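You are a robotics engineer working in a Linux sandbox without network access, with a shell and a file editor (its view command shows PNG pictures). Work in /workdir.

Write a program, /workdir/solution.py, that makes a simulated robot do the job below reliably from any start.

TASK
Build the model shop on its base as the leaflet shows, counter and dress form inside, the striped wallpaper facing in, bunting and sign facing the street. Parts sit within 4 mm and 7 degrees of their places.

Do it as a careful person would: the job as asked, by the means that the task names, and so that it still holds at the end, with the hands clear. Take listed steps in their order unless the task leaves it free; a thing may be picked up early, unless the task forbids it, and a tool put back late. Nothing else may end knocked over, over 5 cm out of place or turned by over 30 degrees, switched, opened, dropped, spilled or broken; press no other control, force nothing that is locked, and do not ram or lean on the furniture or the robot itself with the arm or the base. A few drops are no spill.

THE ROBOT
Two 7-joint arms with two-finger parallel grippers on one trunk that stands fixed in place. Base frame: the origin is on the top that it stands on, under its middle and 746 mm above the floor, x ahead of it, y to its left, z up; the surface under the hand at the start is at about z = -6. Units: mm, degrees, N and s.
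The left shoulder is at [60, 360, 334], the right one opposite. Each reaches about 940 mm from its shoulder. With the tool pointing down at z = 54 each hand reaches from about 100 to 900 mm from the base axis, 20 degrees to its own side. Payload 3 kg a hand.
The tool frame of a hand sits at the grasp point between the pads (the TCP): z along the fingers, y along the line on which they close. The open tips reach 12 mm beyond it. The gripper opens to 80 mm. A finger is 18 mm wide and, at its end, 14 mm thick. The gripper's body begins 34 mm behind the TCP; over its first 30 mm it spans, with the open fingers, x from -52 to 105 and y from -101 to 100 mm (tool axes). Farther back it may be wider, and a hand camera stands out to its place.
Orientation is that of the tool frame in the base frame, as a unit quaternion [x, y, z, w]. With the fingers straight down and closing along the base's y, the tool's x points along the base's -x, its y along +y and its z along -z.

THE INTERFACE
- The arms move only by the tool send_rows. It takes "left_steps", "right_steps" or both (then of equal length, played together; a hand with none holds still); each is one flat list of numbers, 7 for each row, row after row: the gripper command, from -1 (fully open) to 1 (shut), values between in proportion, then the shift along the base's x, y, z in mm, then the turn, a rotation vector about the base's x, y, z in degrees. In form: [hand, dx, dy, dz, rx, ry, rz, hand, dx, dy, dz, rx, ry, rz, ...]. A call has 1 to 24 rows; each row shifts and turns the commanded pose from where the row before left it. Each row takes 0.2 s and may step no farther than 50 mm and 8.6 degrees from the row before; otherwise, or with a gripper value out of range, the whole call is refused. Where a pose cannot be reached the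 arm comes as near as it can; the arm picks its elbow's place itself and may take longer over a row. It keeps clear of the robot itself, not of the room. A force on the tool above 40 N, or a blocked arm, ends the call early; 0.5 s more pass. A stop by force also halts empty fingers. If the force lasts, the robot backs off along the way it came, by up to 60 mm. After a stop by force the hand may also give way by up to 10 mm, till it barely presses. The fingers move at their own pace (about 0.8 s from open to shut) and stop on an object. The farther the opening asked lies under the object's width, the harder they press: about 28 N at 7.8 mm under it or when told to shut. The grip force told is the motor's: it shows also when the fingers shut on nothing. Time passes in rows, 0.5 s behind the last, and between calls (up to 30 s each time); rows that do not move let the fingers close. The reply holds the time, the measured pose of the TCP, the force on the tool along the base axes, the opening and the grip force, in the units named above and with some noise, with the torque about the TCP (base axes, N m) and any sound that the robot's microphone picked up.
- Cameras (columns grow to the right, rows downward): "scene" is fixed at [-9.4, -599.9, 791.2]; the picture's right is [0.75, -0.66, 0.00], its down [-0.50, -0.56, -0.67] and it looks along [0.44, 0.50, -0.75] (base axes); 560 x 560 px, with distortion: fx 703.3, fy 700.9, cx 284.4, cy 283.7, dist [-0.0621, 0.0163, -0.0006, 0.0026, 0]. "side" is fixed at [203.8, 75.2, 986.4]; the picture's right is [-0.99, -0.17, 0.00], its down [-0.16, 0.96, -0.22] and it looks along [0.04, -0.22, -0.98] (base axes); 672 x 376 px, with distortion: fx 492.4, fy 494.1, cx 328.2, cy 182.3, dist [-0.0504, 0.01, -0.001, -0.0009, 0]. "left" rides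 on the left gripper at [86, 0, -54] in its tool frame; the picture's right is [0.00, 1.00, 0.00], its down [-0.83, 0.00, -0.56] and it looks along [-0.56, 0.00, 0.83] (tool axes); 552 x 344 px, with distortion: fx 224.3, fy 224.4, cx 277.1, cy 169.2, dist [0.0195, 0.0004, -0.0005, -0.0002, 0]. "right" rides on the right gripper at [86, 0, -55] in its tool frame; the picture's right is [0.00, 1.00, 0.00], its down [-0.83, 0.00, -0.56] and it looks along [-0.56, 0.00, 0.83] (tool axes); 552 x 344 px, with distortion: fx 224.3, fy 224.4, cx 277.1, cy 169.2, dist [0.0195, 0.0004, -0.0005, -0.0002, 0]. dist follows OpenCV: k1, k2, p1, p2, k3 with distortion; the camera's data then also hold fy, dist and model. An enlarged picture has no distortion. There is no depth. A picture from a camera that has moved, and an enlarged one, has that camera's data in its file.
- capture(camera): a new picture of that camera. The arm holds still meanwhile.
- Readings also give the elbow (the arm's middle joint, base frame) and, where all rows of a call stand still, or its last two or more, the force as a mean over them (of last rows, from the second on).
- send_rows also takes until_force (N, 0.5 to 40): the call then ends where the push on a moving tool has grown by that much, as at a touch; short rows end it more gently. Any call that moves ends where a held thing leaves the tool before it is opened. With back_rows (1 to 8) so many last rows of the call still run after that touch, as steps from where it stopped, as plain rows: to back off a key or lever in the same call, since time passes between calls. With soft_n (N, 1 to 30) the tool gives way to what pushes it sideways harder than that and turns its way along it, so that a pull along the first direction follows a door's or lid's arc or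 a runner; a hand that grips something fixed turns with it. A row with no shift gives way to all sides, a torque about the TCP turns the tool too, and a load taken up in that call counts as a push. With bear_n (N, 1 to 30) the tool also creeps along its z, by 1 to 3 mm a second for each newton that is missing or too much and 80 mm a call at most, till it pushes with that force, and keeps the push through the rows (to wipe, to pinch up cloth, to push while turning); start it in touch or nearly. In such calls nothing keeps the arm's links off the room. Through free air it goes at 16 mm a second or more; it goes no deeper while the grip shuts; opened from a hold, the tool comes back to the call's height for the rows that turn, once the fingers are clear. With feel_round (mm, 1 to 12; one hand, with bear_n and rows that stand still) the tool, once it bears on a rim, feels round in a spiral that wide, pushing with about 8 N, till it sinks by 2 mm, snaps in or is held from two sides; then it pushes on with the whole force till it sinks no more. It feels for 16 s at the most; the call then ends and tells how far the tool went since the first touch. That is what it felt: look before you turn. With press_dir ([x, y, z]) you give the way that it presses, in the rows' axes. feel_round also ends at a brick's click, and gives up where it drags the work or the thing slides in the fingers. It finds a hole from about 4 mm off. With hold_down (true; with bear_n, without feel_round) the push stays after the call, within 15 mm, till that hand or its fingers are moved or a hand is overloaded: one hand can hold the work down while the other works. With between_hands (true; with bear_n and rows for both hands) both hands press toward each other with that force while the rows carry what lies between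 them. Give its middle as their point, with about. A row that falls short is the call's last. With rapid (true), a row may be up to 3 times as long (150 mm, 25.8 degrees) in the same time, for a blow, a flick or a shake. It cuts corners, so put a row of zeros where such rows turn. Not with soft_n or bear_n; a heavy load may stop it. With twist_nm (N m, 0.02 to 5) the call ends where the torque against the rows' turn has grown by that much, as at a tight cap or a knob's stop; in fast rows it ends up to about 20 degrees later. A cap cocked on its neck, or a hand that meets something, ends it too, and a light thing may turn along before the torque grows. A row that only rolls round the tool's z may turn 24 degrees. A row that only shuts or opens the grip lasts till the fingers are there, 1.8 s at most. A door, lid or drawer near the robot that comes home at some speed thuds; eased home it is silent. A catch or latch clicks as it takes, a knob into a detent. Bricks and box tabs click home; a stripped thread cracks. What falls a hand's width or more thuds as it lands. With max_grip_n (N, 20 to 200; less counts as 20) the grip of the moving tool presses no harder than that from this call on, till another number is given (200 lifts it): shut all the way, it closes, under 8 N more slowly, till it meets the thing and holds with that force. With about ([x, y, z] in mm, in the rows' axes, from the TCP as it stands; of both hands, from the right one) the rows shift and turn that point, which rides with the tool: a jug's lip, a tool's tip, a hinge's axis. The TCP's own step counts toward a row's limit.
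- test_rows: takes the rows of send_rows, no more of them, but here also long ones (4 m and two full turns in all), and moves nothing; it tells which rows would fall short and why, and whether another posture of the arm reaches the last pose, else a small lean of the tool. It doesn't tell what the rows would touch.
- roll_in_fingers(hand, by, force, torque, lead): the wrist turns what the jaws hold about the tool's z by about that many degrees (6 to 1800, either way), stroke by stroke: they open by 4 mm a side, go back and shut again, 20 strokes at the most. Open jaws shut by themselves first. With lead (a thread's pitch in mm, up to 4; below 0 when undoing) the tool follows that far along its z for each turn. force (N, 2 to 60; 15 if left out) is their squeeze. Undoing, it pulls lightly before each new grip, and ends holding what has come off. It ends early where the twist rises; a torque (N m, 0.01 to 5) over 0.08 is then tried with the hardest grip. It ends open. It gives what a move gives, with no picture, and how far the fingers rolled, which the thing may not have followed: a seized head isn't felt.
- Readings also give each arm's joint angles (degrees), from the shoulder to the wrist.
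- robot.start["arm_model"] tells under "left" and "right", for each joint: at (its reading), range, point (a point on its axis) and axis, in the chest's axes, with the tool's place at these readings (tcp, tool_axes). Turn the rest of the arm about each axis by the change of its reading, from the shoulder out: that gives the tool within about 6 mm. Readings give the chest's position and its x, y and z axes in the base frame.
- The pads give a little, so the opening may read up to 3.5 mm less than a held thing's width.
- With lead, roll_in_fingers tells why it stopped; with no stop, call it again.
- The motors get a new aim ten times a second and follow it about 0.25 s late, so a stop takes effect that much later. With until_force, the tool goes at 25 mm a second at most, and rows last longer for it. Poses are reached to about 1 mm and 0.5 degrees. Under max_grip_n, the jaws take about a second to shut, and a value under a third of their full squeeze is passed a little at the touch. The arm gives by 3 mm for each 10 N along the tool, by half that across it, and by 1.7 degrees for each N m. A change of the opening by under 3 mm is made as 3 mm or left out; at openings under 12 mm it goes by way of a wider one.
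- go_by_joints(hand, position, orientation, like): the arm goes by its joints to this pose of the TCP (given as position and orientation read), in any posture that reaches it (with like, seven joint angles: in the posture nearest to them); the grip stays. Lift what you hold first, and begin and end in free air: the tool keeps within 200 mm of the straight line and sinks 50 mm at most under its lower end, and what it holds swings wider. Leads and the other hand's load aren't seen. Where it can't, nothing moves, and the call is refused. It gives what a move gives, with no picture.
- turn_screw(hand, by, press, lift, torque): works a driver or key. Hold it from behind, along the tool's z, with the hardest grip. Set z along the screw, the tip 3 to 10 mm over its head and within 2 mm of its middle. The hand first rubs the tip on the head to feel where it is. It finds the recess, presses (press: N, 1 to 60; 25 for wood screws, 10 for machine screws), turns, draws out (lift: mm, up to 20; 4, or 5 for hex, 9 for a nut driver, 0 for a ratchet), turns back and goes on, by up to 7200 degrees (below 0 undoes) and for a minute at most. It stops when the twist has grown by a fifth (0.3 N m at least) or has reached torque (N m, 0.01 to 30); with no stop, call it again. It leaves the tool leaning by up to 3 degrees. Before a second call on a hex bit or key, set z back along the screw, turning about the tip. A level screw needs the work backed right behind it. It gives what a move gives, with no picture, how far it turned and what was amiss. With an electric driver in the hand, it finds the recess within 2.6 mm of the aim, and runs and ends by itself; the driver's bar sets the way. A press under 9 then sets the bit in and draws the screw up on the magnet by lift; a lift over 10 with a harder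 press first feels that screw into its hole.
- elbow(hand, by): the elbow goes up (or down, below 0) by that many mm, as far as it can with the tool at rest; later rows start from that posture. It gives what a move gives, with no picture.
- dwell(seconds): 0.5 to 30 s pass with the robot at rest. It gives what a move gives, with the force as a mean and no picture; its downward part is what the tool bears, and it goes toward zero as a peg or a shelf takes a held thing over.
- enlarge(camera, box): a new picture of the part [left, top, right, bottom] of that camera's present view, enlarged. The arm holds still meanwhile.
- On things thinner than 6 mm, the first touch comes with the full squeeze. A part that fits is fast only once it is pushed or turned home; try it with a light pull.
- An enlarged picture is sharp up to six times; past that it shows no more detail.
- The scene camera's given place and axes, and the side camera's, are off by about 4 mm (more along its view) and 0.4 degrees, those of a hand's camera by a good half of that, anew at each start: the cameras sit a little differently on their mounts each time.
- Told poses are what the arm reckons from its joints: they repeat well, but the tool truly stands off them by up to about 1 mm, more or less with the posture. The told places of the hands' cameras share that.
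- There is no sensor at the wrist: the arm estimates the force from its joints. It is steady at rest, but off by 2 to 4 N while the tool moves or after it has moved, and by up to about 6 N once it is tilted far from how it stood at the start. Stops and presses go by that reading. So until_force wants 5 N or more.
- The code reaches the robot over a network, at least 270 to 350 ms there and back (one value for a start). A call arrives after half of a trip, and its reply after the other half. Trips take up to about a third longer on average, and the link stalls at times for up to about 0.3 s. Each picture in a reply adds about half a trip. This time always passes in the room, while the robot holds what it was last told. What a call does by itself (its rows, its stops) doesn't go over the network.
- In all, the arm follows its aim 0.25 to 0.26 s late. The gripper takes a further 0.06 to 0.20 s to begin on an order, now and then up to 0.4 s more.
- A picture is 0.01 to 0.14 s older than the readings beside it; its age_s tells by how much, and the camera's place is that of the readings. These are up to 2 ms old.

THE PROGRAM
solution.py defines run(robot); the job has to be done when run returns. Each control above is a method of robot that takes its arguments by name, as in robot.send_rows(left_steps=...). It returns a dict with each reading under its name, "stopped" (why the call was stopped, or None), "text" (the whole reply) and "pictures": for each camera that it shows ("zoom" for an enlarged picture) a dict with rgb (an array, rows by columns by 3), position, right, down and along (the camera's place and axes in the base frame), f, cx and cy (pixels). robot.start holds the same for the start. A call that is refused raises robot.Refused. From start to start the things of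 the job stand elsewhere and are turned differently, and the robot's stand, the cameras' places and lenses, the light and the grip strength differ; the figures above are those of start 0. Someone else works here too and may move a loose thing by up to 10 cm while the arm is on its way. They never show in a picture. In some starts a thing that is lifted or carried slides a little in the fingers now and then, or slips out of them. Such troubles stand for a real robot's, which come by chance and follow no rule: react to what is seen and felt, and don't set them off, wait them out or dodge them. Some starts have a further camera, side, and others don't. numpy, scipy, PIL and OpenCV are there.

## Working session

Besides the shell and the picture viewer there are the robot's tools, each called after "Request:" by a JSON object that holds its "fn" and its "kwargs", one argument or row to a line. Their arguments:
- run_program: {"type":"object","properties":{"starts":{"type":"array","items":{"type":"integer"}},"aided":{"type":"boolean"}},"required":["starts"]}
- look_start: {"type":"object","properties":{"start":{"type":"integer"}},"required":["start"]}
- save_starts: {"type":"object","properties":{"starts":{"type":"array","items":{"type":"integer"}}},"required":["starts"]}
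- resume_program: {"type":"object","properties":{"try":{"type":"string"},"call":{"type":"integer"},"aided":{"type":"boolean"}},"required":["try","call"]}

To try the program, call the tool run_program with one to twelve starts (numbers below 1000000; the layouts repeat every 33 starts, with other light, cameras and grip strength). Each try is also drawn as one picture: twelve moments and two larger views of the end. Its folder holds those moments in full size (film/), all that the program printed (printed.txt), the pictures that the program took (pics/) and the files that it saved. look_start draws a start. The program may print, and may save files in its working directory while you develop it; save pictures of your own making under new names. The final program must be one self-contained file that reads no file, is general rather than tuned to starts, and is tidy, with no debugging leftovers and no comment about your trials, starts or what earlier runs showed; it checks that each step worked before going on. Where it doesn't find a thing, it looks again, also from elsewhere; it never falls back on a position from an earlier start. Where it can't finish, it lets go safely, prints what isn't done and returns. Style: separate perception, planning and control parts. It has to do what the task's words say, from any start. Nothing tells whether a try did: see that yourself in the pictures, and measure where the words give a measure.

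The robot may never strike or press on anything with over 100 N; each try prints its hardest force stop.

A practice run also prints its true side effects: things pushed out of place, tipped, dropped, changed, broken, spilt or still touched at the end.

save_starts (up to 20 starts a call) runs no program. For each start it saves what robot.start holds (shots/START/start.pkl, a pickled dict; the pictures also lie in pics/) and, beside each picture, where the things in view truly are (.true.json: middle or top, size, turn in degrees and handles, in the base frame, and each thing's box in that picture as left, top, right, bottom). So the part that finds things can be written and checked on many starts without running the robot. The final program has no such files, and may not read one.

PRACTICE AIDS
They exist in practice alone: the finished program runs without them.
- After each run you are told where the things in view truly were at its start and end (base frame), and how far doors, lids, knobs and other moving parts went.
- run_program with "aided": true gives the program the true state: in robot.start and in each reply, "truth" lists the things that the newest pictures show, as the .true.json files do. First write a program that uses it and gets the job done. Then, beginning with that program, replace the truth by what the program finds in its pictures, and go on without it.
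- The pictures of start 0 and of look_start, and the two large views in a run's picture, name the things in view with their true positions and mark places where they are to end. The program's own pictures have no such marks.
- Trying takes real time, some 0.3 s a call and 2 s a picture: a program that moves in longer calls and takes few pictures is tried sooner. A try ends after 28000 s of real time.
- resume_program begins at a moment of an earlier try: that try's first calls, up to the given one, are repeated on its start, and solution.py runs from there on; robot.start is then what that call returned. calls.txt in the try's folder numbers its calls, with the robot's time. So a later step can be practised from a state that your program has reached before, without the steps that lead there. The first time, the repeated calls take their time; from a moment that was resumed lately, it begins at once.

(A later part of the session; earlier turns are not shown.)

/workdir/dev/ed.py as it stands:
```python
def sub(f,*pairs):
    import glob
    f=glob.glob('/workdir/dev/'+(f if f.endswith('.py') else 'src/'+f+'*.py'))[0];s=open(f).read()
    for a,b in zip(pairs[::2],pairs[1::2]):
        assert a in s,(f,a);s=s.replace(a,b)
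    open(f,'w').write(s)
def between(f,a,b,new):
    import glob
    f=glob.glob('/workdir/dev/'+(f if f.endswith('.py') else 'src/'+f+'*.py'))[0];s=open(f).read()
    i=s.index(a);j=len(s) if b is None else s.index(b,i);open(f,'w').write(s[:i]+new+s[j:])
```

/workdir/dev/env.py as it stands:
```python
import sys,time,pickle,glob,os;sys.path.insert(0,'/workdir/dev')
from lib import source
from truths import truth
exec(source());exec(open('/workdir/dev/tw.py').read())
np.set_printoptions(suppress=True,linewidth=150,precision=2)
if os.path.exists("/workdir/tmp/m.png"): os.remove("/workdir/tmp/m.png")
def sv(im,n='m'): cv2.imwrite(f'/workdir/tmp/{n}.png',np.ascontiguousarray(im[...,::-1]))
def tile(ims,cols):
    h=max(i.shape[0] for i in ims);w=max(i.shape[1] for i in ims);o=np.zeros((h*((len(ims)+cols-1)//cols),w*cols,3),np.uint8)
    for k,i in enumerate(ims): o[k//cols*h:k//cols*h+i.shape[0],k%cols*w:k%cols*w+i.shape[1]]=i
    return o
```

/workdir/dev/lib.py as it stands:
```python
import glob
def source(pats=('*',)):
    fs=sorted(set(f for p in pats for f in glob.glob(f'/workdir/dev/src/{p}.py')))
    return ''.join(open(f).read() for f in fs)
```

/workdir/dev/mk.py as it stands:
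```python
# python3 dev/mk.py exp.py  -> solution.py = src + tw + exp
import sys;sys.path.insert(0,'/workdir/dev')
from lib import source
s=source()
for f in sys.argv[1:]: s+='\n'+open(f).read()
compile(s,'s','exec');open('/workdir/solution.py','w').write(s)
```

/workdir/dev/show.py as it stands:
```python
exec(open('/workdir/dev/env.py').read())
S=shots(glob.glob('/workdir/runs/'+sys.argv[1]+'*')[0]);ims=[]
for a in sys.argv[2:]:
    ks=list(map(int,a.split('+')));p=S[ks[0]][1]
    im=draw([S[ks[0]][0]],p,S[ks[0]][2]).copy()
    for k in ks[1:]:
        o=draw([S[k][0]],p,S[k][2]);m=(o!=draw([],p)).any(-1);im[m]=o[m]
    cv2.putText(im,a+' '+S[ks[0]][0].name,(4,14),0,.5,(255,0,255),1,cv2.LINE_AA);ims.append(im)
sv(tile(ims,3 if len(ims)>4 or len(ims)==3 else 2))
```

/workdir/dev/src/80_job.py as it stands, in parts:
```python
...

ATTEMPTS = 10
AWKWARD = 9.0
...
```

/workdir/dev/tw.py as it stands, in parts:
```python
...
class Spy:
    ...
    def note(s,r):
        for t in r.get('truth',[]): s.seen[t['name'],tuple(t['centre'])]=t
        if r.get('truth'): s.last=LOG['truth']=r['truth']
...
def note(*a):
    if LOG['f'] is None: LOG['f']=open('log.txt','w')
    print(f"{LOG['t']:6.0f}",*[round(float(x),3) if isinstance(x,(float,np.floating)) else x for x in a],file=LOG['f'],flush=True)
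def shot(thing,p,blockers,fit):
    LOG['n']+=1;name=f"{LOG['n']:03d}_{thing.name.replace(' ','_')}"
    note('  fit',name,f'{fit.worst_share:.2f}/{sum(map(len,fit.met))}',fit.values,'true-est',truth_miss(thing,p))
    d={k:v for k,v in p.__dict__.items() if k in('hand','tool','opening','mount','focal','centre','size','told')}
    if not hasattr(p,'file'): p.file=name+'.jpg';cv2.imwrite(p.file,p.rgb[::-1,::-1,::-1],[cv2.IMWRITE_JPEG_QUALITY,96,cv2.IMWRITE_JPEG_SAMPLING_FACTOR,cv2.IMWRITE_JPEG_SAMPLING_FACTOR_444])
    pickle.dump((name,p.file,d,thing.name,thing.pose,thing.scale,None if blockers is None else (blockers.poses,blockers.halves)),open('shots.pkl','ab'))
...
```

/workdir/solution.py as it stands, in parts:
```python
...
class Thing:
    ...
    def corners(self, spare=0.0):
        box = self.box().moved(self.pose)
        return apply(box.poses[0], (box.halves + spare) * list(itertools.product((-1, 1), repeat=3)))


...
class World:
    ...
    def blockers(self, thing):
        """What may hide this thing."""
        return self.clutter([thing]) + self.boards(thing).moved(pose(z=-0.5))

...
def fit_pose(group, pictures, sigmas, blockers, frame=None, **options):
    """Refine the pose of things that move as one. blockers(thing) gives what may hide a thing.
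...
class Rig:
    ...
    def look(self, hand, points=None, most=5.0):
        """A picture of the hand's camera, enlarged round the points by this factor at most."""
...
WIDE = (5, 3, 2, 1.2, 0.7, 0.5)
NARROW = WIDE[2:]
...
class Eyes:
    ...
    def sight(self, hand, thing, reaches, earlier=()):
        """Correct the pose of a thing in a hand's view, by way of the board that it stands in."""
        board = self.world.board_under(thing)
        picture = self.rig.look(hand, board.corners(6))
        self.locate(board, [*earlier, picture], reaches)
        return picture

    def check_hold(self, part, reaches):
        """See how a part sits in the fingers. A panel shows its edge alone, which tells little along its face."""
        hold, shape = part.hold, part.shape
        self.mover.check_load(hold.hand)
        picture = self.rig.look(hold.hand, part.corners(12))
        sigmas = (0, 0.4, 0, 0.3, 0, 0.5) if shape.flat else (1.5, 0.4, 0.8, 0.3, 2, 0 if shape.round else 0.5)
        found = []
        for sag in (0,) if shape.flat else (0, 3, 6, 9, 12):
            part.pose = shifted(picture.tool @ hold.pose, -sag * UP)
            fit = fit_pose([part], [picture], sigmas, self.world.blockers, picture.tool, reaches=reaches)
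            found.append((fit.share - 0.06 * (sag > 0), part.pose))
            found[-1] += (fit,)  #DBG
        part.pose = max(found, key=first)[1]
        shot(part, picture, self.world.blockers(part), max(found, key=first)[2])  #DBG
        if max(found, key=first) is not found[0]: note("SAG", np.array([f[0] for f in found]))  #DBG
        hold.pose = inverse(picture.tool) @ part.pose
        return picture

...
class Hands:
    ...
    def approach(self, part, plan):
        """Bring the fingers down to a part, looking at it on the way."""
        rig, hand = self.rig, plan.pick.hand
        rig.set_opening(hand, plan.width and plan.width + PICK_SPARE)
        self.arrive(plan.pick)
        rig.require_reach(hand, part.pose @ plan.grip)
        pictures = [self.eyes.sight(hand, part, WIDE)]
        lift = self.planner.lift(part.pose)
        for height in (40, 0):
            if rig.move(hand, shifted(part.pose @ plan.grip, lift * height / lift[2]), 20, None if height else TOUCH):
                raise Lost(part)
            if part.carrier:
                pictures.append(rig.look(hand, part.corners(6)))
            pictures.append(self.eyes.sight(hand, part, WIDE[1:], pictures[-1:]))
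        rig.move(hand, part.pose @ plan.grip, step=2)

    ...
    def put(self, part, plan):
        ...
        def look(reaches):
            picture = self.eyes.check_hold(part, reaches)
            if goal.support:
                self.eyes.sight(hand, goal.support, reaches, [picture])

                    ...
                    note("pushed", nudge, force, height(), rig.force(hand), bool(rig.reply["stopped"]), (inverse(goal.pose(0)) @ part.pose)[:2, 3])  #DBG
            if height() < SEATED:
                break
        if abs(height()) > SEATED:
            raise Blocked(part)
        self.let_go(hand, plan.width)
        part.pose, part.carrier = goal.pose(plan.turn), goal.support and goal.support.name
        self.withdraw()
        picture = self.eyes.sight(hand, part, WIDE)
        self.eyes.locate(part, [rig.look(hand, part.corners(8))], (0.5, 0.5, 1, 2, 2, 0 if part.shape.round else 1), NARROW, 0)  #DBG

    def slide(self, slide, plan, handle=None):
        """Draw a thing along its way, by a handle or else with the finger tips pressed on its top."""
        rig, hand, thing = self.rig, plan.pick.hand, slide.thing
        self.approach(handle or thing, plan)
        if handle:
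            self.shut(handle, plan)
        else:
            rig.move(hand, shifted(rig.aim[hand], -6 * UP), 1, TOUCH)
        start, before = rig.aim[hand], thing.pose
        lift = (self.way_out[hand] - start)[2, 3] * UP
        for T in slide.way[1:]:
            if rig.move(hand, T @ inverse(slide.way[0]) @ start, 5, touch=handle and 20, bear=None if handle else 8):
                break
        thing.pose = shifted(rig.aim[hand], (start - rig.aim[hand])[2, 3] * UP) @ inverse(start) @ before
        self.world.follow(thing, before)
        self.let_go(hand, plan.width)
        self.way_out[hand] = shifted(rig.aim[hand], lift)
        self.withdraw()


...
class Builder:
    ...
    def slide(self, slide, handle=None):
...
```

Request:
{"fn": "run_program", "kwargs": {
  "starts": [1,8,10,17],
  "aided": true
}}

```text
start 1: the program crashed; ended at 115 s after 66 calls; force stops 0; side effects: none; picture: runs/022_start1/film.png
truly, at the start (base frame, mm): shop base middle [267.0, -363.0, 3.0], turned -80.0 degrees; shop counter middle [275.0, -586.0, 11.0], turned -174.0 degrees; dress form stand middle [530.0, -143.0, 17.0], turned 101.0 degrees; dress form middle [58.0, -593.0, 12.0], turned 22.0 degrees; long shop wall middle [325.0, -159.0, 39.0], turned -109.0 degrees; short shop wall middle [218.0, -78.0, 39.0], turned -109.0 degrees; short shop wall middle [231.0, -172.0, 39.0], turned -109.0 degrees; gate panel middle [256.0, -96.0, 39.0], turned -109.0 degrees; window panel middle [285.0, -146.0, 39.0], turned -109.0 degrees; shop roof middle [444.0, -457.0, 5.0], turned -106.0 degrees; shop sign middle [175.0, -74.0, 17.0], turned -109.0 degrees; chimney middle [62.0, -540.0, 12.0], turned 158.0 degrees; rose pot middle [242.0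, -524.0, 11.0], turned -89.0 degrees; rose pot middle [185.0, -532.0, 11.0], turned -172.0 degrees; street lamp middle [151.0, -145.0, 42.0], turned -109.0 degrees; pearl stud middle [459.0, 69.0, 6.0], turned 87.0 degrees
truly, at the end (base frame, mm): shop base middle [267.0, -363.0, 3.0], turned -80.0 degrees; shop counter middle [286.0, -331.0, 16.0], turned 100.0 degrees; dress form stand middle [530.0, -143.0, 17.0], turned 101.0 degrees; dress form middle [58.0, -593.0, 12.0], turned 22.0 degrees; long shop wall middle [325.0, -159.0, 39.0], turned -109.0 degrees; short shop wall middle [218.0, -78.0, 39.0], turned -109.0 degrees; short shop wall middle [231.0, -172.0, 39.0], turned -109.0 degrees; gate panel middle [256.0, -96.0, 39.0], turned -109.0 degrees; window panel middle [285.0, -146.0, 39.0], turned -109.0 degrees; shop roof middle [444.0, -457.0, 5.0], turned -106.0 degrees; shop sign middle [175.0, -74.0, 17.0], turned -109.0 degrees; chimney middle [62.0, -540.0, 12.0], turned 158.0 degrees; rose pot middle [242.0, -524.0, 11.0], turned -89.0 degrees; rose pot middle [185.0, -532.0, 11.0], turned -172.0 degrees; street lamp middle [151.0, -145.0, 42.0], turned -109.0 degrees; wall rack middle [244.0, -132.0, 3.0], turned -109.0 degrees
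Traceback (most recent call last):
  File "solution.py", line 1639, in run
    builder.build()
    ~~~~~~~~~~~~~^^
  File "solution.py", line 1563, in build
    self.insist(self.fit, counter)
    ~~~~~~~~~~~^^^^^^^^^^^^^^^^^^^
  File "solution.py", line 1772, in _ins
    _insist(self,step,part)
    ~~~~~~~^^^^^^^^^^^^^^^^
  File "solution.py", line 1580, in insist
    return step(*arguments)
  File "solution.py", line 1624, in fit
    self.carry(part, plans)
    ~~~~~~~~~~^^^^^^^^^^^^^
  File "solution.py", line 1598, in carry
    self.hands.put(part, plan)
    ~~~~~~~~~~~~~~^^^^^^^^^^^^
  File "solution.py", line 1521, in put
    self.eyes.locate(part, [rig.look(hand, part.corners(8))], (0.5, 0.5, 1, 2, 2, 0 if part.shape.round else 1), NARROW, 0)  #DBG
    ~~~~~~~~~~~~~~~~^^^^^^^^^^^^^^^^^^^^^^^^^^^^^^^^^^^^^^^^^^^^^^^^^^^^^^^^^^^^^^^^^^^^^^^^^^^^^^^^^^^^^^^^^^^^^^^^^^^^^^^
TypeError: Eyes.locate() takes 4 positional arguments but 6 were given

start 8: the program crashed; ended at 110 s after 67 calls; force stops 0; side effects: none; picture: runs/022_start8/film.png
truly, at the start (base frame, mm): shop base middle [274.0, -200.0, 2.0], turned -74.0 degrees; shop counter middle [435.0, -382.0, 11.0], turned 21.0 degrees; dress form stand middle [441.0, -43.0, 17.0], turned -64.0 degrees; dress form middle [295.0, -361.0, 12.0], turned -70.0 degrees; long shop wall middle [317.0, 29.0, 39.0], turned -88.0 degrees; short shop wall middle [185.0, 69.0, 39.0], turned -88.0 degrees; short shop wall middle [232.0, -17.0, 39.0], turned -88.0 degrees; gate panel middle [229.0, 65.0, 39.0], turned -88.0 degrees; window panel middle [274.0, 28.0, 39.0], turned -88.0 degrees; shop roof middle [438.0, -240.0, 4.0], turned 100.0 degrees; shop sign middle [142.0, 58.0, 17.0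], turned -88.0 degrees; chimney middle [377.0, -424.0, 11.0], turned -8.0 degrees; rose pot middle [374.0, -365.0, 10.0], turned 141.0 degrees; rose pot middle [125.0, -184.0, 10.0], turned 109.0 degrees; street lamp middle [145.0, -20.0, 42.0], turned -88.0 degrees; shop leaflet middle [584.0, -224.0, 118.0], turned -89.0 degrees
truly, at the end (base frame, mm): shop base middle [274.0, -200.0, 2.0], turned -73.0 degrees; shop counter middle [290.0, -165.0, 16.0], turned 106.0 degrees; dress form stand middle [441.0, -43.0, 17.0], turned -64.0 degrees; dress form middle [295.0, -361.0, 12.0], turned -70.0 degrees; long shop wall middle [317.0, 29.0, 39.0], turned -88.0 degrees; short shop wall middle [185.0, 69.0, 39.0], turned -88.0 degrees; short shop wall middle [232.0, -17.0, 39.0], turned -88.0 degrees; gate panel middle [229.0, 65.0, 39.0], turned -88.0 degrees; window panel middle [274.0, 28.0, 39.0], turned -88.0 degrees; shop roof middle [438.0, -240.0, 4.0], turned 100.0 degrees; shop sign middle [142.0, 58.0, 17.0], turned -88.0 degrees; chimney middle [377.0, -424.0, 11.0], turned -8.0 degrees; rose pot middle [374.0, -365.0, 10.0], turned 141.0 degrees; rose pot middle [125.0, -184.0, 10.0], turned 109.0 degrees; street lamp middle [145.0, -20.0, 42.0], turned -88.0 degrees; wall rack middle [230.0, 27.0, 2.0], turned -88.0 degrees
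Traceback (most recent call last):
  File "solution.py", line 1639, in run
    builder.build()
    ~~~~~~~~~~~~~^^
  File "solution.py", line 1563, in build
    self.insist(self.fit, counter)
    ~~~~~~~~~~~^^^^^^^^^^^^^^^^^^^
  File "solution.py", line 1772, in _ins
    _insist(self,step,part)
    ~~~~~~~^^^^^^^^^^^^^^^^
  File "solution.py", line 1580, in insist
    return step(*arguments)
  File "solution.py", line 1624, in fit
    self.carry(part, plans)
    ~~~~~~~~~~^^^^^^^^^^^^^
  File "solution.py", line 1598, in carry
    self.hands.put(part, plan)
    ~~~~~~~~~~~~~~^^^^^^^^^^^^
  File "solution.py", line 1521, in put
    self.eyes.locate(part, [rig.look(hand, part.corners(8))], (0.5, 0.5, 1, 2, 2, 0 if part.shape.round else 1), NARROW, 0)  #DBG
    ~~~~~~~~~~~~~~~~^^^^^^^^^^^^^^^^^^^^^^^^^^^^^^^^^^^^^^^^^^^^^^^^^^^^^^^^^^^^^^^^^^^^^^^^^^^^^^^^^^^^^^^^^^^^^^^^^^^^^^^
TypeError: Eyes.locate() takes 4 positional arguments but 6 were given

start 10: the program crashed; ended at 115 s after 63 calls; force stops 0; side effects: none; picture: runs/022_start10/film.png
truly, at the start (base frame, mm): shop base middle [272.0, -303.0, 1.0], turned 161.0 degrees; shop counter middle [304.0, -466.0, 9.0], turned -18.0 degrees; dress form stand middle [330.0, 13.0, 15.0], turned -123.0 degrees; dress form middle [539.0, -286.0, 10.0], turned -114.0 degrees; long shop wall middle [437.0, -97.0, 37.0], turned -90.0 degrees; short shop wall middle [308.0, -54.0, 37.0], turned -90.0 degrees; short shop wall middle [351.0, -140.0, 37.0], turned -90.0 degrees; gate panel middle [351.0, -59.0, 37.0], turned -90.0 degrees; window panel middle [394.0, -97.0, 37.0], turned -90.0 degrees; shop roof middle [440.0, -420.0, 3.0], turned -82.0 degrees; shop sign middle [265.0,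 -64.0, 15.0], turned -90.0 degrees; chimney middle [130.0, -457.0, 10.0], turned 117.0 degrees; rose pot middle [362.0, -549.0, 9.0], turned 20.0 degrees; rose pot middle [232.0, -566.0, 9.0], turned 157.0 degrees; street lamp middle [265.0, -140.0, 40.0], turned -90.0 degrees; book page middle [439.0, -698.0, 7.0], turned -88.0 degrees
truly, at the end (base frame, mm): shop base middle [272.0, -303.0, 1.0], turned 161.0 degrees; shop counter middle [292.0, -336.0, 14.0], turned -19.0 degrees; dress form stand middle [330.0, 13.0, 15.0], turned -123.0 degrees; dress form middle [539.0, -286.0, 10.0], turned -114.0 degrees; long shop wall middle [437.0, -97.0, 37.0], turned -90.0 degrees; short shop wall middle [308.0, -54.0, 37.0], turned -90.0 degrees; short shop wall middle [351.0, -140.0, 37.0], turned -90.0 degrees; gate panel middle [351.0, -59.0, 37.0], turned -90.0 degrees; window panel middle [394.0, -97.0, 37.0], turned -90.0 degrees; shop roof middle [440.0, -420.0, 3.0], turned -82.0 degrees; shop sign middle [265.0, -64.0, 15.0], turned -90.0 degrees; chimney middle [130.0, -457.0, 10.0], turned 117.0 degrees; rose pot middle [362.0, -549.0, 9.0], turned 20.0 degrees; rose pot middle [232.0, -566.0, 9.0], turned 157.0 degrees; street lamp middle [265.0, -140.0, 40.0], turned -90.0 degrees; wall rack middle [351.0, -97.0, 1.0], turned -90.0 degrees
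Traceback (most recent call last):
  File "solution.py", line 1639, in run
    builder.build()
    ~~~~~~~~~~~~~^^
  File "solution.py", line 1563, in build
    self.insist(self.fit, counter)
    ~~~~~~~~~~~^^^^^^^^^^^^^^^^^^^
  File "solution.py", line 1772, in _ins
    _insist(self,step,part)
    ~~~~~~~^^^^^^^^^^^^^^^^
  File "solution.py", line 1580, in insist
    return step(*arguments)
  File "solution.py", line 1624, in fit
    self.carry(part, plans)
    ~~~~~~~~~~^^^^^^^^^^^^^
  File "solution.py", line 1598, in carry
    self.hands.put(part, plan)
    ~~~~~~~~~~~~~~^^^^^^^^^^^^
  File "solution.py", line 1521, in put
    self.eyes.locate(part, [rig.look(hand, part.corners(8))], (0.5, 0.5, 1, 2, 2, 0 if part.shape.round else 1), NARROW, 0)  #DBG
    ~~~~~~~~~~~~~~~~^^^^^^^^^^^^^^^^^^^^^^^^^^^^^^^^^^^^^^^^^^^^^^^^^^^^^^^^^^^^^^^^^^^^^^^^^^^^^^^^^^^^^^^^^^^^^^^^^^^^^^^
TypeError: Eyes.locate() takes 4 positional arguments but 6 were given

start 17: the program crashed; ended at 130 s after 80 calls; force stops 0; side effects: none; picture: runs/022_start17/film.png
truly, at the start (base frame, mm): shop base middle [270.0, -328.0, 3.0], turned -99.0 degrees; shop counter middle [401.0, -362.0, 12.0], turned -131.0 degrees; dress form stand middle [175.0, -26.0, 18.0], turned 69.0 degrees; dress form middle [162.0, -512.0, 13.0], turned -17.0 degrees; long shop wall middle [413.0, -40.0, 40.0], turned -85.0 degrees; short shop wall middle [278.0, -6.0, 40.0], turned -85.0 degrees; short shop wall middle [329.0, -91.0, 40.0], turned -85.0 degrees; gate panel middle [323.0, -8.0, 40.0], turned -85.0 degrees; window panel middle [370.0, -43.0, 40.0], turned -85.0 degrees; shop roof middle [457.0, -241.0, 5.0], turned -179.0 degrees; shop sign middle [235.0, -20.0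, 18.0], turned -85.0 degrees; chimney middle [452.0, -464.0, 12.0], turned -152.0 degrees; rose pot middle [395.0, -512.0, 11.0], turned 28.0 degrees; rose pot middle [182.0, -322.0, 11.0], turned 81.0 degrees; street lamp middle [242.0, -98.0, 43.0], turned -85.0 degrees; book page middle [345.0, -656.0, 10.0], turned -95.0 degrees
truly, at the end (base frame, mm): shop base middle [270.0, -327.0, 3.0], turned -99.0 degrees; shop counter middle [300.0, -302.0, 17.0], turned -100.0 degrees; dress form stand middle [175.0, -26.0, 18.0], turned 69.0 degrees; dress form middle [162.0, -512.0, 13.0], turned -17.0 degrees; long shop wall middle [413.0, -40.0, 40.0], turned -85.0 degrees; short shop wall middle [278.0, -6.0, 40.0], turned -85.0 degrees; short shop wall middle [329.0, -91.0, 40.0], turned -85.0 degrees; gate panel middle [323.0, -8.0, 40.0], turned -85.0 degrees; window panel middle [370.0, -43.0, 40.0], turned -85.0 degrees; shop roof middle [457.0, -241.0, 5.0], turned -179.0 degrees; shop sign middle [235.0, -20.0, 18.0], turned -85.0 degrees; chimney middle [452.0, -464.0, 12.0], turned -152.0 degrees; rose pot middle [395.0, -512.0, 11.0], turned 28.0 degrees; rose pot middle [182.0, -322.0, 11.0], turned 81.0 degrees; street lamp middle [242.0, -98.0, 43.0], turned -85.0 degrees; wall rack middle [326.0, -47.0, 3.0], turned -85.0 degrees
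Traceback (most recent call last):
  File "solution.py", line 1639, in run
    builder.build()
    ~~~~~~~~~~~~~^^
  File "solution.py", line 1563, in build
    self.insist(self.fit, counter)
    ~~~~~~~~~~~^^^^^^^^^^^^^^^^^^^
  File "solution.py", line 1772, in _ins
    _insist(self,step,part)
    ~~~~~~~^^^^^^^^^^^^^^^^
  File "solution.py", line 1580, in insist
    return step(*arguments)
  File "solution.py", line 1624, in fit
    self.carry(part, plans)
    ~~~~~~~~~~^^^^^^^^^^^^^
  File "solution.py", line 1598, in carry
    self.hands.put(part, plan)
    ~~~~~~~~~~~~~~^^^^^^^^^^^^
  File "solution.py", line 1521, in put
    self.eyes.locate(part, [rig.look(hand, part.corners(8))], (0.5, 0.5, 1, 2, 2, 0 if part.shape.round else 1), NARROW, 0)  #DBG
    ~~~~~~~~~~~~~~~~^^^^^^^^^^^^^^^^^^^^^^^^^^^^^^^^^^^^^^^^^^^^^^^^^^^^^^^^^^^^^^^^^^^^^^^^^^^^^^^^^^^^^^^^^^^^^^^^^^^^^^^
TypeError: Eyes.locate() takes 4 positional arguments but 6 were given
```

```bash
cd /workdir; grep -h pushed runs/022*/log.txt; cat > tmp/p.py <<'E'
import sys;sys.path.insert(0,'/workdir/dev')
from ed import *
between('75','        picture = self.eyes.sight(hand, part, WIDE)\n        self.eyes.locate','    def slide(','''        self.eyes.sight(hand, part, WIDE)
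        self.eyes.confirm(part, [rig.look(hand, part.corners(8))])

''')
sub('70','    def check_hold(','''    def confirm(self, part, pictures):
        """Check that a part is where it is believed to be."""
        twin = copy.copy(part)
        fit = fit_pose([twin], pictures, (0.5, 0.5, 0.8, 2, 2, 0 if part.shape.round else 1),
                       lambda _: self.world.blockers(part), reaches=NARROW)
        shot(twin, pictures[-1], self.world.blockers(part), fit)  #DBG
        note("confirm", part.name, fit.share)  #DBG

    def check_hold(''')
E
python3 tmp/p.py; python3 dev/mk.py dev/tw.py dev/e_truth.py && sed -i 's/^ATTEMPTS = 10/ATTEMPTS = 4/' solution.py; python3 -m pyflakes solution.py 2>&1 | head
```

```text
   106 pushed 0 8.0 8.257 [-0.4 -0.6  0.8] True [ 0.05 -0.38]
   109 pushed 0 14.0 -0.005 [ 1.6 -0.6  1.7] True [ 0.33 -0.53]
   108 pushed 0 8.0 -0.306 [-0.8  0.4  1.1] True [-0.47 -0.04]
   114 pushed 0 8.0 8.821 [1.5 0.7 1.3] True [0.39 0.14]
   116 pushed 0 14.0 8.524 [1.1 1.  1.6] True [0.18 0.08]
   124 pushed 0 8.0 0.744 [0.1 0.4 1.7] True [-0.44 -0.05]
   103 pushed 0 8.0 -0.34 [-0.4 -1.9  1. ] True [-0.38 -0.04]
python3.13: No module named pyflakes
```

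Request:
{"fn": "run_program", "kwargs": {
  "starts": [1,8,10,17],
  "aided": true
}}

```text
start 1: the program ran to its end; ended at 1101 s after 709 calls; force stops 0; side effects: shop pot is still touched; picture: runs/023_start1/film.png
truly, at the start (base frame, mm): shop base middle [267.0, -363.0, 3.0], turned -80.0 degrees; shop counter middle [275.0, -586.0, 11.0], turned -174.0 degrees; dress form stand middle [530.0, -143.0, 17.0], turned 101.0 degrees; dress form middle [58.0, -593.0, 12.0], turned 22.0 degrees; long shop wall middle [325.0, -159.0, 39.0], turned -109.0 degrees; short shop wall middle [218.0, -78.0, 39.0], turned -109.0 degrees; short shop wall middle [231.0, -172.0, 39.0], turned -109.0 degrees; gate panel middle [256.0, -96.0, 39.0], turned -109.0 degrees; window panel middle [285.0, -146.0, 39.0], turned -109.0 degrees; shop roof middle [444.0, -457.0, 5.0], turned -106.0 degrees; shop sign middle [175.0, -74.0, 17.0], turned -109.0 degrees; chimney middle [62.0, -540.0, 12.0], turned 158.0 degrees; rose pot middle [242.0, -524.0, 11.0], turned -89.0 degrees; rose pot middle [185.0, -532.0, 11.0], turned -172.0 degrees; street lamp middle [151.0, -145.0, 42.0], turned -109.0 degrees; pearl stud middle [459.0, 69.0, 6.0], turned 87.0 degrees
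truly, at the end (base frame, mm): shop base middle [381.0, -303.0, 3.0], turned 28.0 degrees; shop counter middle [345.0, -295.0, 16.0], turned -152.0 degrees; dress form stand middle [396.0, -274.0, 22.0], turned -2.0 degrees; dress form middle [396.0, -274.0, 45.0], turned 148.0 degrees; long shop wall middle [361.0, -264.0, 39.0], turned 28.0 degrees; short shop wall middle [311.0, -317.0, 39.0], turned -62.0 degrees; short shop wall middle [433.0, -253.0, 39.0], turned 118.0 degrees; gate panel middle [343.0, -327.0, 39.0], turned 28.0 degrees; window panel middle [406.0, -293.0, 39.0], turned 28.0 degrees; shop roof middle [373.0, -285.0, 79.0], turned 28.0 degrees; shop sign middle [370.0, -304.0, 95.0], turned 28.0 degrees; chimney middle [414.0, -252.0, 95.0], turned -62.0 degrees; rose pot middle [360.0, -441.0, 5.0], turned -170.0 degrees; rose pot middle [251.0, -725.0, 372.0], turned -138.0 degrees; street lamp middle [463.0, -300.0, 42.0], turned -32.0 degrees; wall rack middle [245.0, -132.0, 3.0], turned -109.0 degrees
SKIP left pot 
SKIP middle pot the middle pot does not go home
Stopped: held.
t 1100.3 BAD [('left pot', [-9.9, -78.1, -10.9], 84, 0), ('middle pot', [-66.4, -78.1, -10.9], 84, 0)]

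start 8: the program ran to its end; ended at 1007 s after 705 calls; force stops 0; side effects: none; picture: runs/023_start8/film.png
truly, at the start (base frame, mm): shop base middle [274.0, -200.0, 2.0], turned -74.0 degrees; shop counter middle [435.0, -382.0, 11.0], turned 21.0 degrees; dress form stand middle [441.0, -43.0, 17.0], turned -64.0 degrees; dress form middle [295.0, -361.0, 12.0], turned -70.0 degrees; long shop wall middle [317.0, 29.0, 39.0], turned -88.0 degrees; short shop wall middle [185.0, 69.0, 39.0], turned -88.0 degrees; short shop wall middle [232.0, -17.0, 39.0], turned -88.0 degrees; gate panel middle [229.0, 65.0, 39.0], turned -88.0 degrees; window panel middle [274.0, 28.0, 39.0], turned -88.0 degrees; shop roof middle [438.0, -240.0, 4.0], turned 100.0 degrees; shop sign middle [142.0, 58.0, 17.0], turned -88.0 degrees; chimney middle [377.0, -424.0, 11.0], turned -8.0 degrees; rose pot middle [374.0, -365.0, 10.0], turned 141.0 degrees; rose pot middle [125.0, -184.0, 10.0], turned 109.0 degrees; street lamp middle [145.0, -20.0, 42.0], turned -88.0 degrees; shop leaflet middle [584.0, -224.0, 118.0], turned -89.0 degrees
truly, at the end (base frame, mm): shop base middle [274.0, -202.0, 2.0], turned -73.0 degrees; shop counter middle [290.0, -166.0, 16.0], turned 107.0 degrees; dress form stand middle [301.0, -222.0, 21.0], turned 167.0 degrees; dress form middle [301.0, -222.0, 45.0], turned -88.0 degrees; long shop wall middle [318.0, -189.0, 39.0], turned -73.0 degrees; short shop wall middle [274.0, -128.0, 39.0], turned -163.0 degrees; short shop wall middle [315.0, -263.0, 39.0], turned 17.0 degrees; gate panel middle [258.0, -158.0, 39.0], turned -73.0 degrees; window panel middle [279.0, -229.0, 39.0], turned -73.0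 degrees; shop roof middle [296.0, -194.0, 81.0], turned -73.0 degrees; shop sign middle [278.0, -187.0, 97.0], turned -73.0 degrees; chimney middle [320.0, -242.0, 96.0], turned 17.0 degrees; rose pot middle [223.0, -138.0, 17.0], turned 127.0 degrees; rose pot middle [225.0, -197.0, 17.0], turned 155.0 degrees; street lamp middle [261.0, -284.0, 42.0], turned -134.0 degrees; shop leaflet middle [584.0, -224.0, 118.0], turned -89.0 degrees
t 1006.2 BAD [('sign', [-1.6, 2.4, 0.5], 0, 0), ('left pot', [-0.7, 4.8, 1.7], 84, 0), ('middle pot', [-1.7, -10.6, 1.7], 79, 0)]

start 10: the program ran to its end; ended at 794 s after 487 calls; force stops 0; side effects: none; picture: runs/023_start10/film.png
truly, at the start (base frame, mm): shop base middle [272.0, -303.0, 1.0], turned 161.0 degrees; shop counter middle [304.0, -466.0, 9.0], turned -18.0 degrees; dress form stand middle [330.0, 13.0, 15.0], turned -123.0 degrees; dress form middle [539.0, -286.0, 10.0], turned -114.0 degrees; long shop wall middle [437.0, -97.0, 37.0], turned -90.0 degrees; short shop wall middle [308.0, -54.0, 37.0], turned -90.0 degrees; short shop wall middle [351.0, -140.0, 37.0], turned -90.0 degrees; gate panel middle [351.0, -59.0, 37.0], turned -90.0 degrees; window panel middle [394.0, -97.0, 37.0], turned -90.0 degrees; shop roof middle [440.0, -420.0, 3.0], turned -82.0 degrees; shop sign middle [265.0, -64.0, 15.0], turned -90.0 degrees; chimney middle [130.0, -457.0, 10.0], turned 117.0 degrees; rose pot middle [362.0, -549.0, 9.0], turned 20.0 degrees; rose pot middle [232.0, -566.0, 9.0], turned 157.0 degrees; street lamp middle [265.0, -140.0, 40.0], turned -90.0 degrees; book page middle [439.0, -698.0, 7.0], turned -88.0 degrees
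truly, at the end (base frame, mm): shop base middle [303.0, -285.0, 1.0], turned 103.0 degrees; shop counter middle [286.0, -319.0, 14.0], turned -77.0 degrees; dress form stand middle [279.0, -264.0, 20.0], turned -167.0 degrees; dress form middle [278.0, -264.0, 43.0], turned 177.0 degrees; long shop wall middle [412.0, -102.0, 34.0], turned -90.0 degrees; short shop wall middle [299.0, -358.0, 37.0], turned 13.0 degrees; short shop wall middle [267.0, -222.0, 37.0], turned -166.0 degrees; gate panel middle [317.0, -329.0, 37.0], turned 103.0 degrees; window panel middle [387.0, -97.0, 37.0], turned -90.0 degrees; shop roof middle [283.0, -291.0, 78.0], turned 103.0 degrees; shop sign middle [300.0, -299.0, 94.0], turned 103.0 degrees; chimney middle [262.0, -242.0, 94.0], turned -167.0 degrees; rose pot middle [286.0, -566.0, 2.0], turned 80.0 degrees; rose pot middle [341.0, -294.0, 13.0], turned -167.0 degrees; street lamp middle [321.0, -204.0, 40.0], turned -62.0 degrees; wall rack middle [350.0, -97.0, 1.0], turned -90.0 degrees
SKIP long wall 
SKIP window 
SKIP left pot 
t 793.3 BAD [('long wall', [153.8, -192.2, -3.0], 44, 167), ('window', [137.6, -121.3, -0.0], 11, 167), ('left pot', [57.1, -0.7, -1.1], 0, 0)]

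start 17: the program ran to its end; ended at 781 s after 463 calls; force stops 1, the hardest at 40 N; side effects: flip yellow tipped; flip yellow was pushed out of place; picture: runs/023_start17/film.png
truly, at the start (base frame, mm): shop base middle [270.0, -328.0, 3.0], turned -99.0 degrees; shop counter middle [401.0, -362.0, 12.0], turned -131.0 degrees; dress form stand middle [175.0, -26.0, 18.0], turned 69.0 degrees; dress form middle [162.0, -512.0, 13.0], turned -17.0 degrees; long shop wall middle [413.0, -40.0, 40.0], turned -85.0 degrees; short shop wall middle [278.0, -6.0, 40.0], turned -85.0 degrees; short shop wall middle [329.0, -91.0, 40.0], turned -85.0 degrees; gate panel middle [323.0, -8.0, 40.0], turned -85.0 degrees; window panel middle [370.0, -43.0, 40.0], turned -85.0 degrees; shop roof middle [457.0, -241.0, 5.0], turned -179.0 degrees; shop sign middle [235.0, -20.0, 18.0], turned -85.0 degrees; chimney middle [452.0, -464.0, 12.0], turned -152.0 degrees; rose pot middle [395.0, -512.0, 11.0], turned 28.0 degrees; rose pot middle [182.0, -322.0, 11.0], turned 81.0 degrees; street lamp middle [242.0, -98.0, 43.0], turned -85.0 degrees; book page middle [345.0, -656.0, 10.0], turned -95.0 degrees
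truly, at the end (base frame, mm): shop base middle [350.0, -290.0, 3.0], turned -157.0 degrees; shop counter middle [387.0, -302.0, 17.0], turned -157.0 degrees; dress form stand middle [333.0, -319.0, 23.0], turned 129.0 degrees; dress form middle [162.0, -512.0, 13.0], turned -17.0 degrees; long shop wall middle [368.0, -332.0, 40.0], turned -157.0 degrees; short shop wall middle [425.0, -282.0, 40.0], turned 113.0 degrees; short shop wall middle [329.0, -90.0, 40.0], turned -85.0 degrees; gate panel middle [323.0, -8.0, 40.0], turned -85.0 degrees; window panel middle [370.0, -43.0, 40.0], turned -85.0 degrees; shop roof middle [285.0, -755.0, 6.0], turned -5.0 degrees; shop sign middle [235.0, -20.0, 18.0], turned -85.0 degrees; chimney middle [452.0, -464.0, 12.0], turned -152.0 degrees; rose pot middle [395.0, -512.0, 11.0], turned 28.0 degrees; rose pot middle [249.0, 150.0, 11.0], turned 22.0 degrees; street lamp middle [242.0, -97.0, 43.0], turned -85.0 degrees; shop leaflet middle [651.0, -340.0, 125.0], turned -96.0 degrees
SKIP dress form the dress form is not where it was
SKIP right wall no hand has a way to move the right wall
SKIP window no hand has a way to move the window
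SKIP gate no hand has a way to move the gate
SKIP roof the roof does not go home
Stopped: held.
t 780.0 BAD [('dress form', [232.4, 111.4, -33.5], 0, 0), ('right wall', [-143.5, 0.4, 0.1], 0, 180), ('window', [-142.3, -216.6, 0.1], 0, 72), ('gate', [-38.4, -267.2, 0.1], 0, 72), ('roof', [241.5, 381.1, -76.2], 1, 152), ('chimney', [-78.7, 168.8, -86.0], 0, 5), ('sign', [12.1, -299.3, -80.5], 0, 72), ('lamp', [-52.2, -182.7, 0.2], 0, 0), ('left pot', [121.5, 257.1, -5.4], 0, 0), ('middle pot', [62.9, 257.1, -5.4], 0, 0)]
```

```bash
cd /workdir; cat > dev/lg.py <<'E'
# compact log: one line per carry
import sys,re,glob
for f in sorted(glob.glob('/workdir/runs/'+sys.argv[1]+'/log.txt')):
    print('#',f.split('/')[-2]);line='';odd=False
    def flush():
        global line,odd
        if line and (odd or len(sys.argv)>2): print(line[:420])
        line='';odd=False
    for l in open(f):
        w=l.split()
        if len(w)<2: continue
        k=w[1]
        if k=='====': flush();line=w[0]+' '+re.sub(r'(\d+\.\d)\d+',r'\1',' '.join(w[2:])).replace(' to base','').replace(' lean ',' L')+':';odd='slide' in l
        elif k=='pushed':
            line+=f' p{float(w[4]):.0f}';odd|=line.count(' p')>3
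        elif k=='confirm': line+=f' c{float(w[-1]):.2f}';odd|=float(w[-1])<.55
        elif k=='fit':
            s=float(w[3].split('/')[0])
            if s<.5 or '!!!' in l: line+=f' [{w[2][:7]} {w[3]}'+(' '+re.sub(r'\s+',' ',l[l.index('true-est')+9:l.index('!!!')]) if '!!!' in l else '')+']';odd=True
        elif k in('shut','END','calibrated','GO'): pass
        elif k=='REPLY':
            if 'left the' in l or 'ound' in l or 'block' in l or 'above 40' in l or 'go_by' in l: line+=' {'+re.sub(r'stopped in row \d+ \(\w+ hand\)','',' '.join(w[2:]))[:110]+'}';odd=True
        elif k=='REFUSED': line+=' REF';odd=True
        else: line+=' <'+' '.join(w[1:])[:90]+'>';odd=True
    flush()
E
python3 dev/lg.py '023*'
```

```text
# 023_start1
65 counter right 7.4 L-30.0: p7 p-0 <SHORT ['right hand out of reach, approached as far as the arm can: row 4 (row 4: joint 4 a> c0.80
114 slide base [114.6 70.5] 120.0: <SEARCH base was [ 381.57 -292.58 9.61] is [381.0, -302.0, 3.0] 28.0 0 [-3.0, 10.0]>
218 dress form right 3.3 L-30.0 to stand: [023_dre 0.00/235 [-79.7 -18.4 -0.8] tilt 0 ] <TROUBLE the dress form is not where it was> <SEARCH dress form was [ 58.7 -593.56 -3. ] is [-22.0, -612.0, 12.0] 9.0 0 [-3.0, 28.0]>
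735 left pot right 3.4 L-30.0: {send_rows [': the held thing left the tool; the commanded pose is now the measured one']} <TROUBLE the left pot is not where it was> <SEARCH left pot was [ 331.73 -366.79 64.16] is [360.0, -441.0, 5.0] -170.0 84 [-9.0, 18.0]> <SKIP left pot>
779 middle pot right 4.5 L-40.0: [122_mid 0.47/198] p3 p3 [128_mid 0.68/100 [-0.8 -0.4 -3.6] tilt 3 ] p3 p3 [130_mid 0.72/98 [-0.8 -0.8 -4. ] tilt 1 ] p12 p4 [132_mid 0.74/98 [-0.8 -0.2 -4.5] tilt 1 ] p13 p12 [134_mid 0.71/99 [-0.3 -0.4 -4.2] tilt 1 ] p4 p4 [136_mid 0.71/96 [-0.5 -0.7 -4.3] tilt 0 ] p13 p12 <TROUBLE the middle pot does not go home> <SEARCH base was [ 381.77 -303.31 9.63] is [381.0, -303.0, 3.0] 28.0 
874 middle pot right 0.3 L-43.4 to None: [138_mid 0.73/99 [ 0.4 -0.9 -3.7] tilt 1 ] [139_mid 0.74/100 [ 0.7 -0.4 -4.6] tilt 1 ] p4 p4 [140_mid 0.77/98 [ 0.2 -0.2 -4.4] tilt 0 ] p4 p4 [141_mid 0.74/100 [ 0.3 -1. -4.3] tilt 1 ] p4 p4 [142_mid 0.71/98 [-0.3 -1. -4.4] tilt 1 ] p4 p4 [143_mid 0.70/98 [ 0. -0.8 -4.6] tilt 1 ] p4 p4 [144_mid 0.69/98 [-0.4 -0.7 -4.7] tilt 1 ] p4 p4 <TROUBLE the middle pot does not go home> <
948 middle pot right 0.3 L-43.8 to None: [145_mid 0.70/92 [ 0.1 -1.1 -4.5] tilt 1 ] [146_mid 0.71/92 [-0.2 -1. -4.2] tilt 1 ] p5 p4 [147_mid 0.69/95 [ 0.3 -0.5 -4.7] tilt 1 ] p4 p4 [148_mid 0.69/98 [ 0.6 -1.7 -4.4] tilt 1 ] p4 p4 [149_mid 0.69/98 [-0.2 -0.7 -4.4] tilt 1 ] p4 p4 [150_mid 0.69/98 [-0.2 -0.6 -4.6] tilt 1 ] p4 p4 [151_mid 0.71/95 [-0.2 -1. -4.6] tilt 0 ] p5 p5 <TROUBLE the middle pot does not go home> <S
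1021 middle pot right 0.3 L-43.8 to None: [152_mid 0.68/96 [-0.6 -2. -3.4] tilt 5 ] [153_mid 0.66/94 [-0.4 -2. -4.7] tilt 5 ] p5 p5 [154_mid 0.69/97 [-0.6 -1.3 -4.7] tilt 5 ] p5 p5 [155_mid 0.67/97 [-0.7 -1.6 -4.9] tilt 5 ] p5 p5 [156_mid 0.71/97 [-0.2 -2.1 -4.9] tilt 5 ] p5 p5 [157_mid 0.65/94 [ 0. -2.1 -5.1] tilt 5 ] p5 p5 [158_mid 0.70/98 [-0.1 -1.9 -5.2] tilt 5 ] p5 p5 <TROUBLE the middle pot does not go home> <S
# 023_start10
116 slide base [31.7 15.6] -60.0: REF REF REF REF <SEARCH base was [ 304.07 -287.06 7.6 ] is [303.0, -285.0, 1.0] 103.0 0 [-6.0, 7.0]>
280 long wall left 3.1 L0.0: {go_by_joints ['heard: thud', 'stopped (left hand): the held thing left the tool; the commanded pose is now the} <TROUBLE the long wall is not where it was> <SEARCH long wall was [ 431.52 -106.95 124.84] is [413.0, -102.0, 34.0] -90.0 44 [4.0, 64.0> <SKIP long wall>
362 right wall left 0.7 L0.0: [044_rac 0.46/129] p-0 c0.89
412 window left 2.0 L0.0: <TROUBLE the window is not where it was> <SEARCH window was [394.21 -96.67 -0.76] is [388.0, -97.0, 37.0] -90.0 10 [-1.0, 74.0]>
430 window left 2.0 L0.0: [054_win 0.80/45 [ 0.8 -1. 5.5] tilt 10 ] [055_win 0.75/105 [ 0.9 -0.9 5.7] tilt 10 ] [056_win 0.26/120 [ 0.1 -1.1 5.1] tilt 12 ] <TROUBLE the window is not where it was> <SEARCH window was [387.1 -96.1 -5.73] is [387.0, -97.0, 37.0] -90.0 10 [-1.0, 74.0]> <SKIP window>
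697 left pot right 1.6 L-22.0: [103_lef 0.00/258 [-76.4 -17.3 -6.6] tilt 84 ] <TROUBLE the left pot is not where it was> <SEARCH left pot was [ 362.64 -548.76 -6. ] is [286.0, -566.0, 2.0] 80.0 84 [-11.0, 15.0]> <SKIP left pot>
# 023_start17
 REF REF REF REF
122 roof right 1.6 L0.0 to None: [011_roo 0.05/232 [-21.2 -90.1 -0.3] tilt 0 ] <TROUBLE the roof is not where it was> <SEARCH roof was [ 458.17 -240.88 -4. ] is [437.0, -331.0, 5.0] 175.0 0 [-4.0, 14.0]>
157 roof right 1.7 L0.0 to None: <blocked at 11.841> <TROUBLE the roof does not go home> <SEARCH base was [ 270.28 -327.88 10.35] is [270.0, -327.0, 3.0] -99.0 0 [-4.0, 10.0]>
220 slide base [81.9 37.6] -60.0: <SEARCH base was [ 351.06 -289.92 10.35] is [349.0, -291.0, 3.0] -157.0 0 [-4.0, 10.0]>
264 middle pot left 3.9 L30.0 to None: [024_mid 0.44/131] [025_mid 0.48/133 [-1.5 1.5 -2.1] tilt 0 ] c0.48
354 dress form right 4.9 L-40.0 to stand: [036_dre 0.17/103] <TROUBLE the dress form is not where it was> <SEARCH dress form was [ 162. -512. -4.] is [162.0, -512.0, 13.0] -17.0 0 [-4.0, 29.0]>
379 dress form right 4.9 L-40.0 to stand: [038_dre 0.25/100] <TROUBLE the dress form is not where it was> <SEARCH dress form was [ 162. -512. -3.33] is [162.0, -512.0, 13.0] -17.0 0 [-4.0, 29.0]>
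403 dress form right 4.9 L-40.0 to stand: [040_dre 0.25/100] <TROUBLE the dress form is not where it was> <SEARCH dress form was [ 162. -512. -3.33] is [162.0, -512.0, 13.0] -17.0 0 [-4.0, 29.0]>
429 dress form right 4.9 L-40.0 to stand: [042_dre 0.25/100] <TROUBLE the dress form is not where it was> <SKIP dress form the dress form is not where it was>
496 left wall right 1.1 L0.0: [053_rac 0.32/62] <TROUBLE the rack is not where it was> <SEARCH rack was [326.01 -45.86 9.71] is [326.0, -47.0, 3.0] -85.0 0 [-4.0, 10.0]>
525 left wall right 1.1 L0.0: [055_rac 0.37/47] <TROUBLE the rack is not where it was> {go_by_joints ['heard: thud', 'stops so far: 1, the hardest at 40 N', 'stopped (right hand): the held thing lef} <SEARCH rack was [326.03 -46.12 10.35] is [326.0, -47.0, 3.0] -85.0 0 [-4.0, 10.0]>
556 left wall right 1.1 L0.0: p7 p7 p6 p-1 c0.91 <TROUBLE no hand has a way to move the right wall> <TROUBLE no hand has a way to move the right wall> <TROUBLE no hand has a way to move the right wall> <TROUBLE no hand has a way to move the right wall> <SKIP right wall no hand has a way to move the right wall> <TROUBLE no hand has a way to move the window> <TROUBLE no hand has a way to move the window> <TROUBLE no ha
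619 roof right 3.9 L-0.2: [067_roo 0.20/96 [ -75.4 -445.4 -130.3] tilt 1 ] [069_roo 0.30/92 [ -74.7 -445. -77.9] tilt 1 ] <SAG [0.17 0.12 0.15 0.24 0.22]> p-5 <TROUBLE the roof does not go home> <SEARCH base was [ 350.79 -290.11 10.35] is [350.0, -290.0, 3.0] -157.0 0 [-4.0, 10.0]>
656 roof right 3.2 L-1.1: [071_roo 0.23/95 [ -73.9 -445.8 -131.8] tilt 1 ] [073_roo 0.30/93 [ -75.4 -444.2 -87.1] tilt 1 ] p-5 <TROUBLE the roof does not go home> <SEARCH base was [ 350.84 -290.24 10.35] is [350.0, -290.0, 3.0] -157.0 0 [-4.0, 10.0]>
696 roof right 3.4 L-1.9: [075_roo 0.26/98 [ -73.8 -444.7 -131.5] tilt 1 ] [077_roo 0.29/98 [ -74.7 -445.2 -86.4] tilt 1 ] p-5 <TROUBLE the roof does not go home> <SEARCH base was [ 350.85 -290.27 10.35] is [350.0, -290.0, 3.0] -157.0 0 [-4.0, 10.0]>
735 roof right 3.6 L-3.0: [079_roo 0.29/89 [ -72.7 -444.1 -118.4] tilt 1 ] <SAG [0.16 0.15 0.14 0.12 0.23]> [081_roo 0.28/89 [ -73.3 -446.5 -86.9] tilt 1 ] p-5 <TROUBLE the roof does not go home> <SKIP roof the roof does not go home>
# 023_start8
427 slide roof [-24.6 -4.3] 0.0: <SEARCH roof was [ 412.43 -244.6 -4. ] is [413.0, -243.0, 4.0] 100.0 0 [-4.0, 13.0]>
513 chimney right 2.4 L-12.0 to roof: p8 p9 p8 p9 p8 p8 p9 p9 p9 p9 p9 p8 <TROUBLE the chimney does not go home> <SEARCH base was [ 274.21 -200.24 9.69] is [275.0, -200.0, 2.0] -74.0 0 [-4.0, 9.0]>
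717 left pot left 4.0 L-22.0: REF p10 p9 p9 p8 p8 p8 [139_lef 1.00/0 [-2.8 -1. -0.7] tilt 19 ] p9 p8 p7 p7 [143_lef 1.00/13 [-3. -0.9 -0.4] tilt 21 ] p9 p9 <TROUBLE the left pot does not go home> <SEARCH base was [ 274.29 -200.7 9.69] is [275.0, -201.0, 2.0] -73.0 0 [-4.0, 9.0]>
806 left pot left 0.5 L-20.6: p8 p7 p7 p7 p7 p6 [153_lef 1.00/0 [-3. -1.4 0.8] tilt 31 ] p7 p7 [155_lef 1.00/0 [-2.8 -0.4 1.8] tilt 35 ] p6 p5 [157_lef 1.00/0 [-4.1 -0.7 2.7] tilt 41 ] p5 p5 <TROUBLE the left pot does not go home> <SEARCH base was [ 274.26 -201.16 9.69] is [274.0, -201.0, 2.0] -73.0 0 [-4.0, 9.0]>
881 left pot left 0.5 L-22.6: [159_lef 0.53/127 [-5.3 -0.5 5.1] tilt 44 ] <SAG [0.45 0.47 0.34 0.37 0.26]> [161_lef 1.00/0 [-5.2 -0.5 5.9] tilt 45 ] p2 [164_lef 0.25/114 [4.5 1.7 0.6] tilt 84 ] c0.25
911 middle pot left 7.1 L-40.0: p7 p6 [172_mid 0.61/105 [ 2.4 -0.5 2.4] tilt 2 ] p5 p5 [174_mid 0.69/105 [ 3.9 -0.3 3.4] tilt 7 ] p4 p4 [176_mid 0.67/105 [4.8 0.3 4.6] tilt 10 ] p3 p2 [179_mid 0.28/86 [-10.5 -2.7 1. ] tilt 79 ] c0.28 REF REF REF REF
```

```bash
cd /workdir && python3 dev/show.py 023_start1 120 121 122 128+129 139 119 && cp tmp/m.png tmp/a.png; python3 dev/show.py 023_start17 35 36 53 55 24 25; grep -h SHORT runs/023*/log.txt | cut -c1-400; grep -A12 "==== chimney" runs/023_start8/log.txt | head -14| cut -c1-150
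```

```text
   114 SHORT ['right hand out of reach, approached as far as the arm can: row 4 (row 4: joint 4 at its end (1 is at the shoulder); short by 18.0 mm and 0.0 degrees)']
   513 ==== chimney right 2.441 lean -12.0 to roof
   523   fit 087_chimney 0.90/54 [-0.51  0.62  0.45 -0.    0.04 -0.04] true-est [ 0.5 -0.6 -1.2] tilt 0
   526   fit 088_chimney 0.90/110 [ 0.02  0.01  0.69 -0.    0.03 -0.04] true-est [ 0.5 -0.6 -1.4] tilt 0
   529   fit 089_chimney 0.90/112 [ 0.61 -0.12 -0.43  0.01  0.04  0.04] true-est [-0.1 -0.5 -0.3] tilt 0
   532 shut 14.8 15.476 [ 0.3 -2.7  0.1]
   538   fit 090_chimney 0.93/48 [ 0.3  -0.34 -0.16 -0.02 -0.17 -0.07] true-est [ 0.4 -0.3 -0.9] tilt 1
   538   fit 091_roof 0.72/186 [-0.45  0.03 -0.03  0.02 -0.02  0.07] true-est [ 0.6 -0.7 -0.2] tilt 0
   545   fit 092_chimney 1.00/40 [-0.05 -0.03  0.03 -0.09  0.04  0.02] true-est [ 0.3  0.4 -0.1] tilt 0
   545   fit 093_roof 0.89/148 [-0.02 -0.39 -0.31  0.01 -0.01 -0.01] true-est [ 0.7 -0.3  0.1] tilt 0
   549   REPLY send_rows ['stopped in row 6 (right hand): the f']
   549 pushed 0 8.0 8.499 [-1.8 -3.8  0.8] True [-0.23  0.84]
   551   REPLY send_rows ['stopped in row 5 (right hand): the f']
   551 pushed 0 14.0 8.599 [-1.1 -4.1  1.3] True [0.13 1.36]
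--
```

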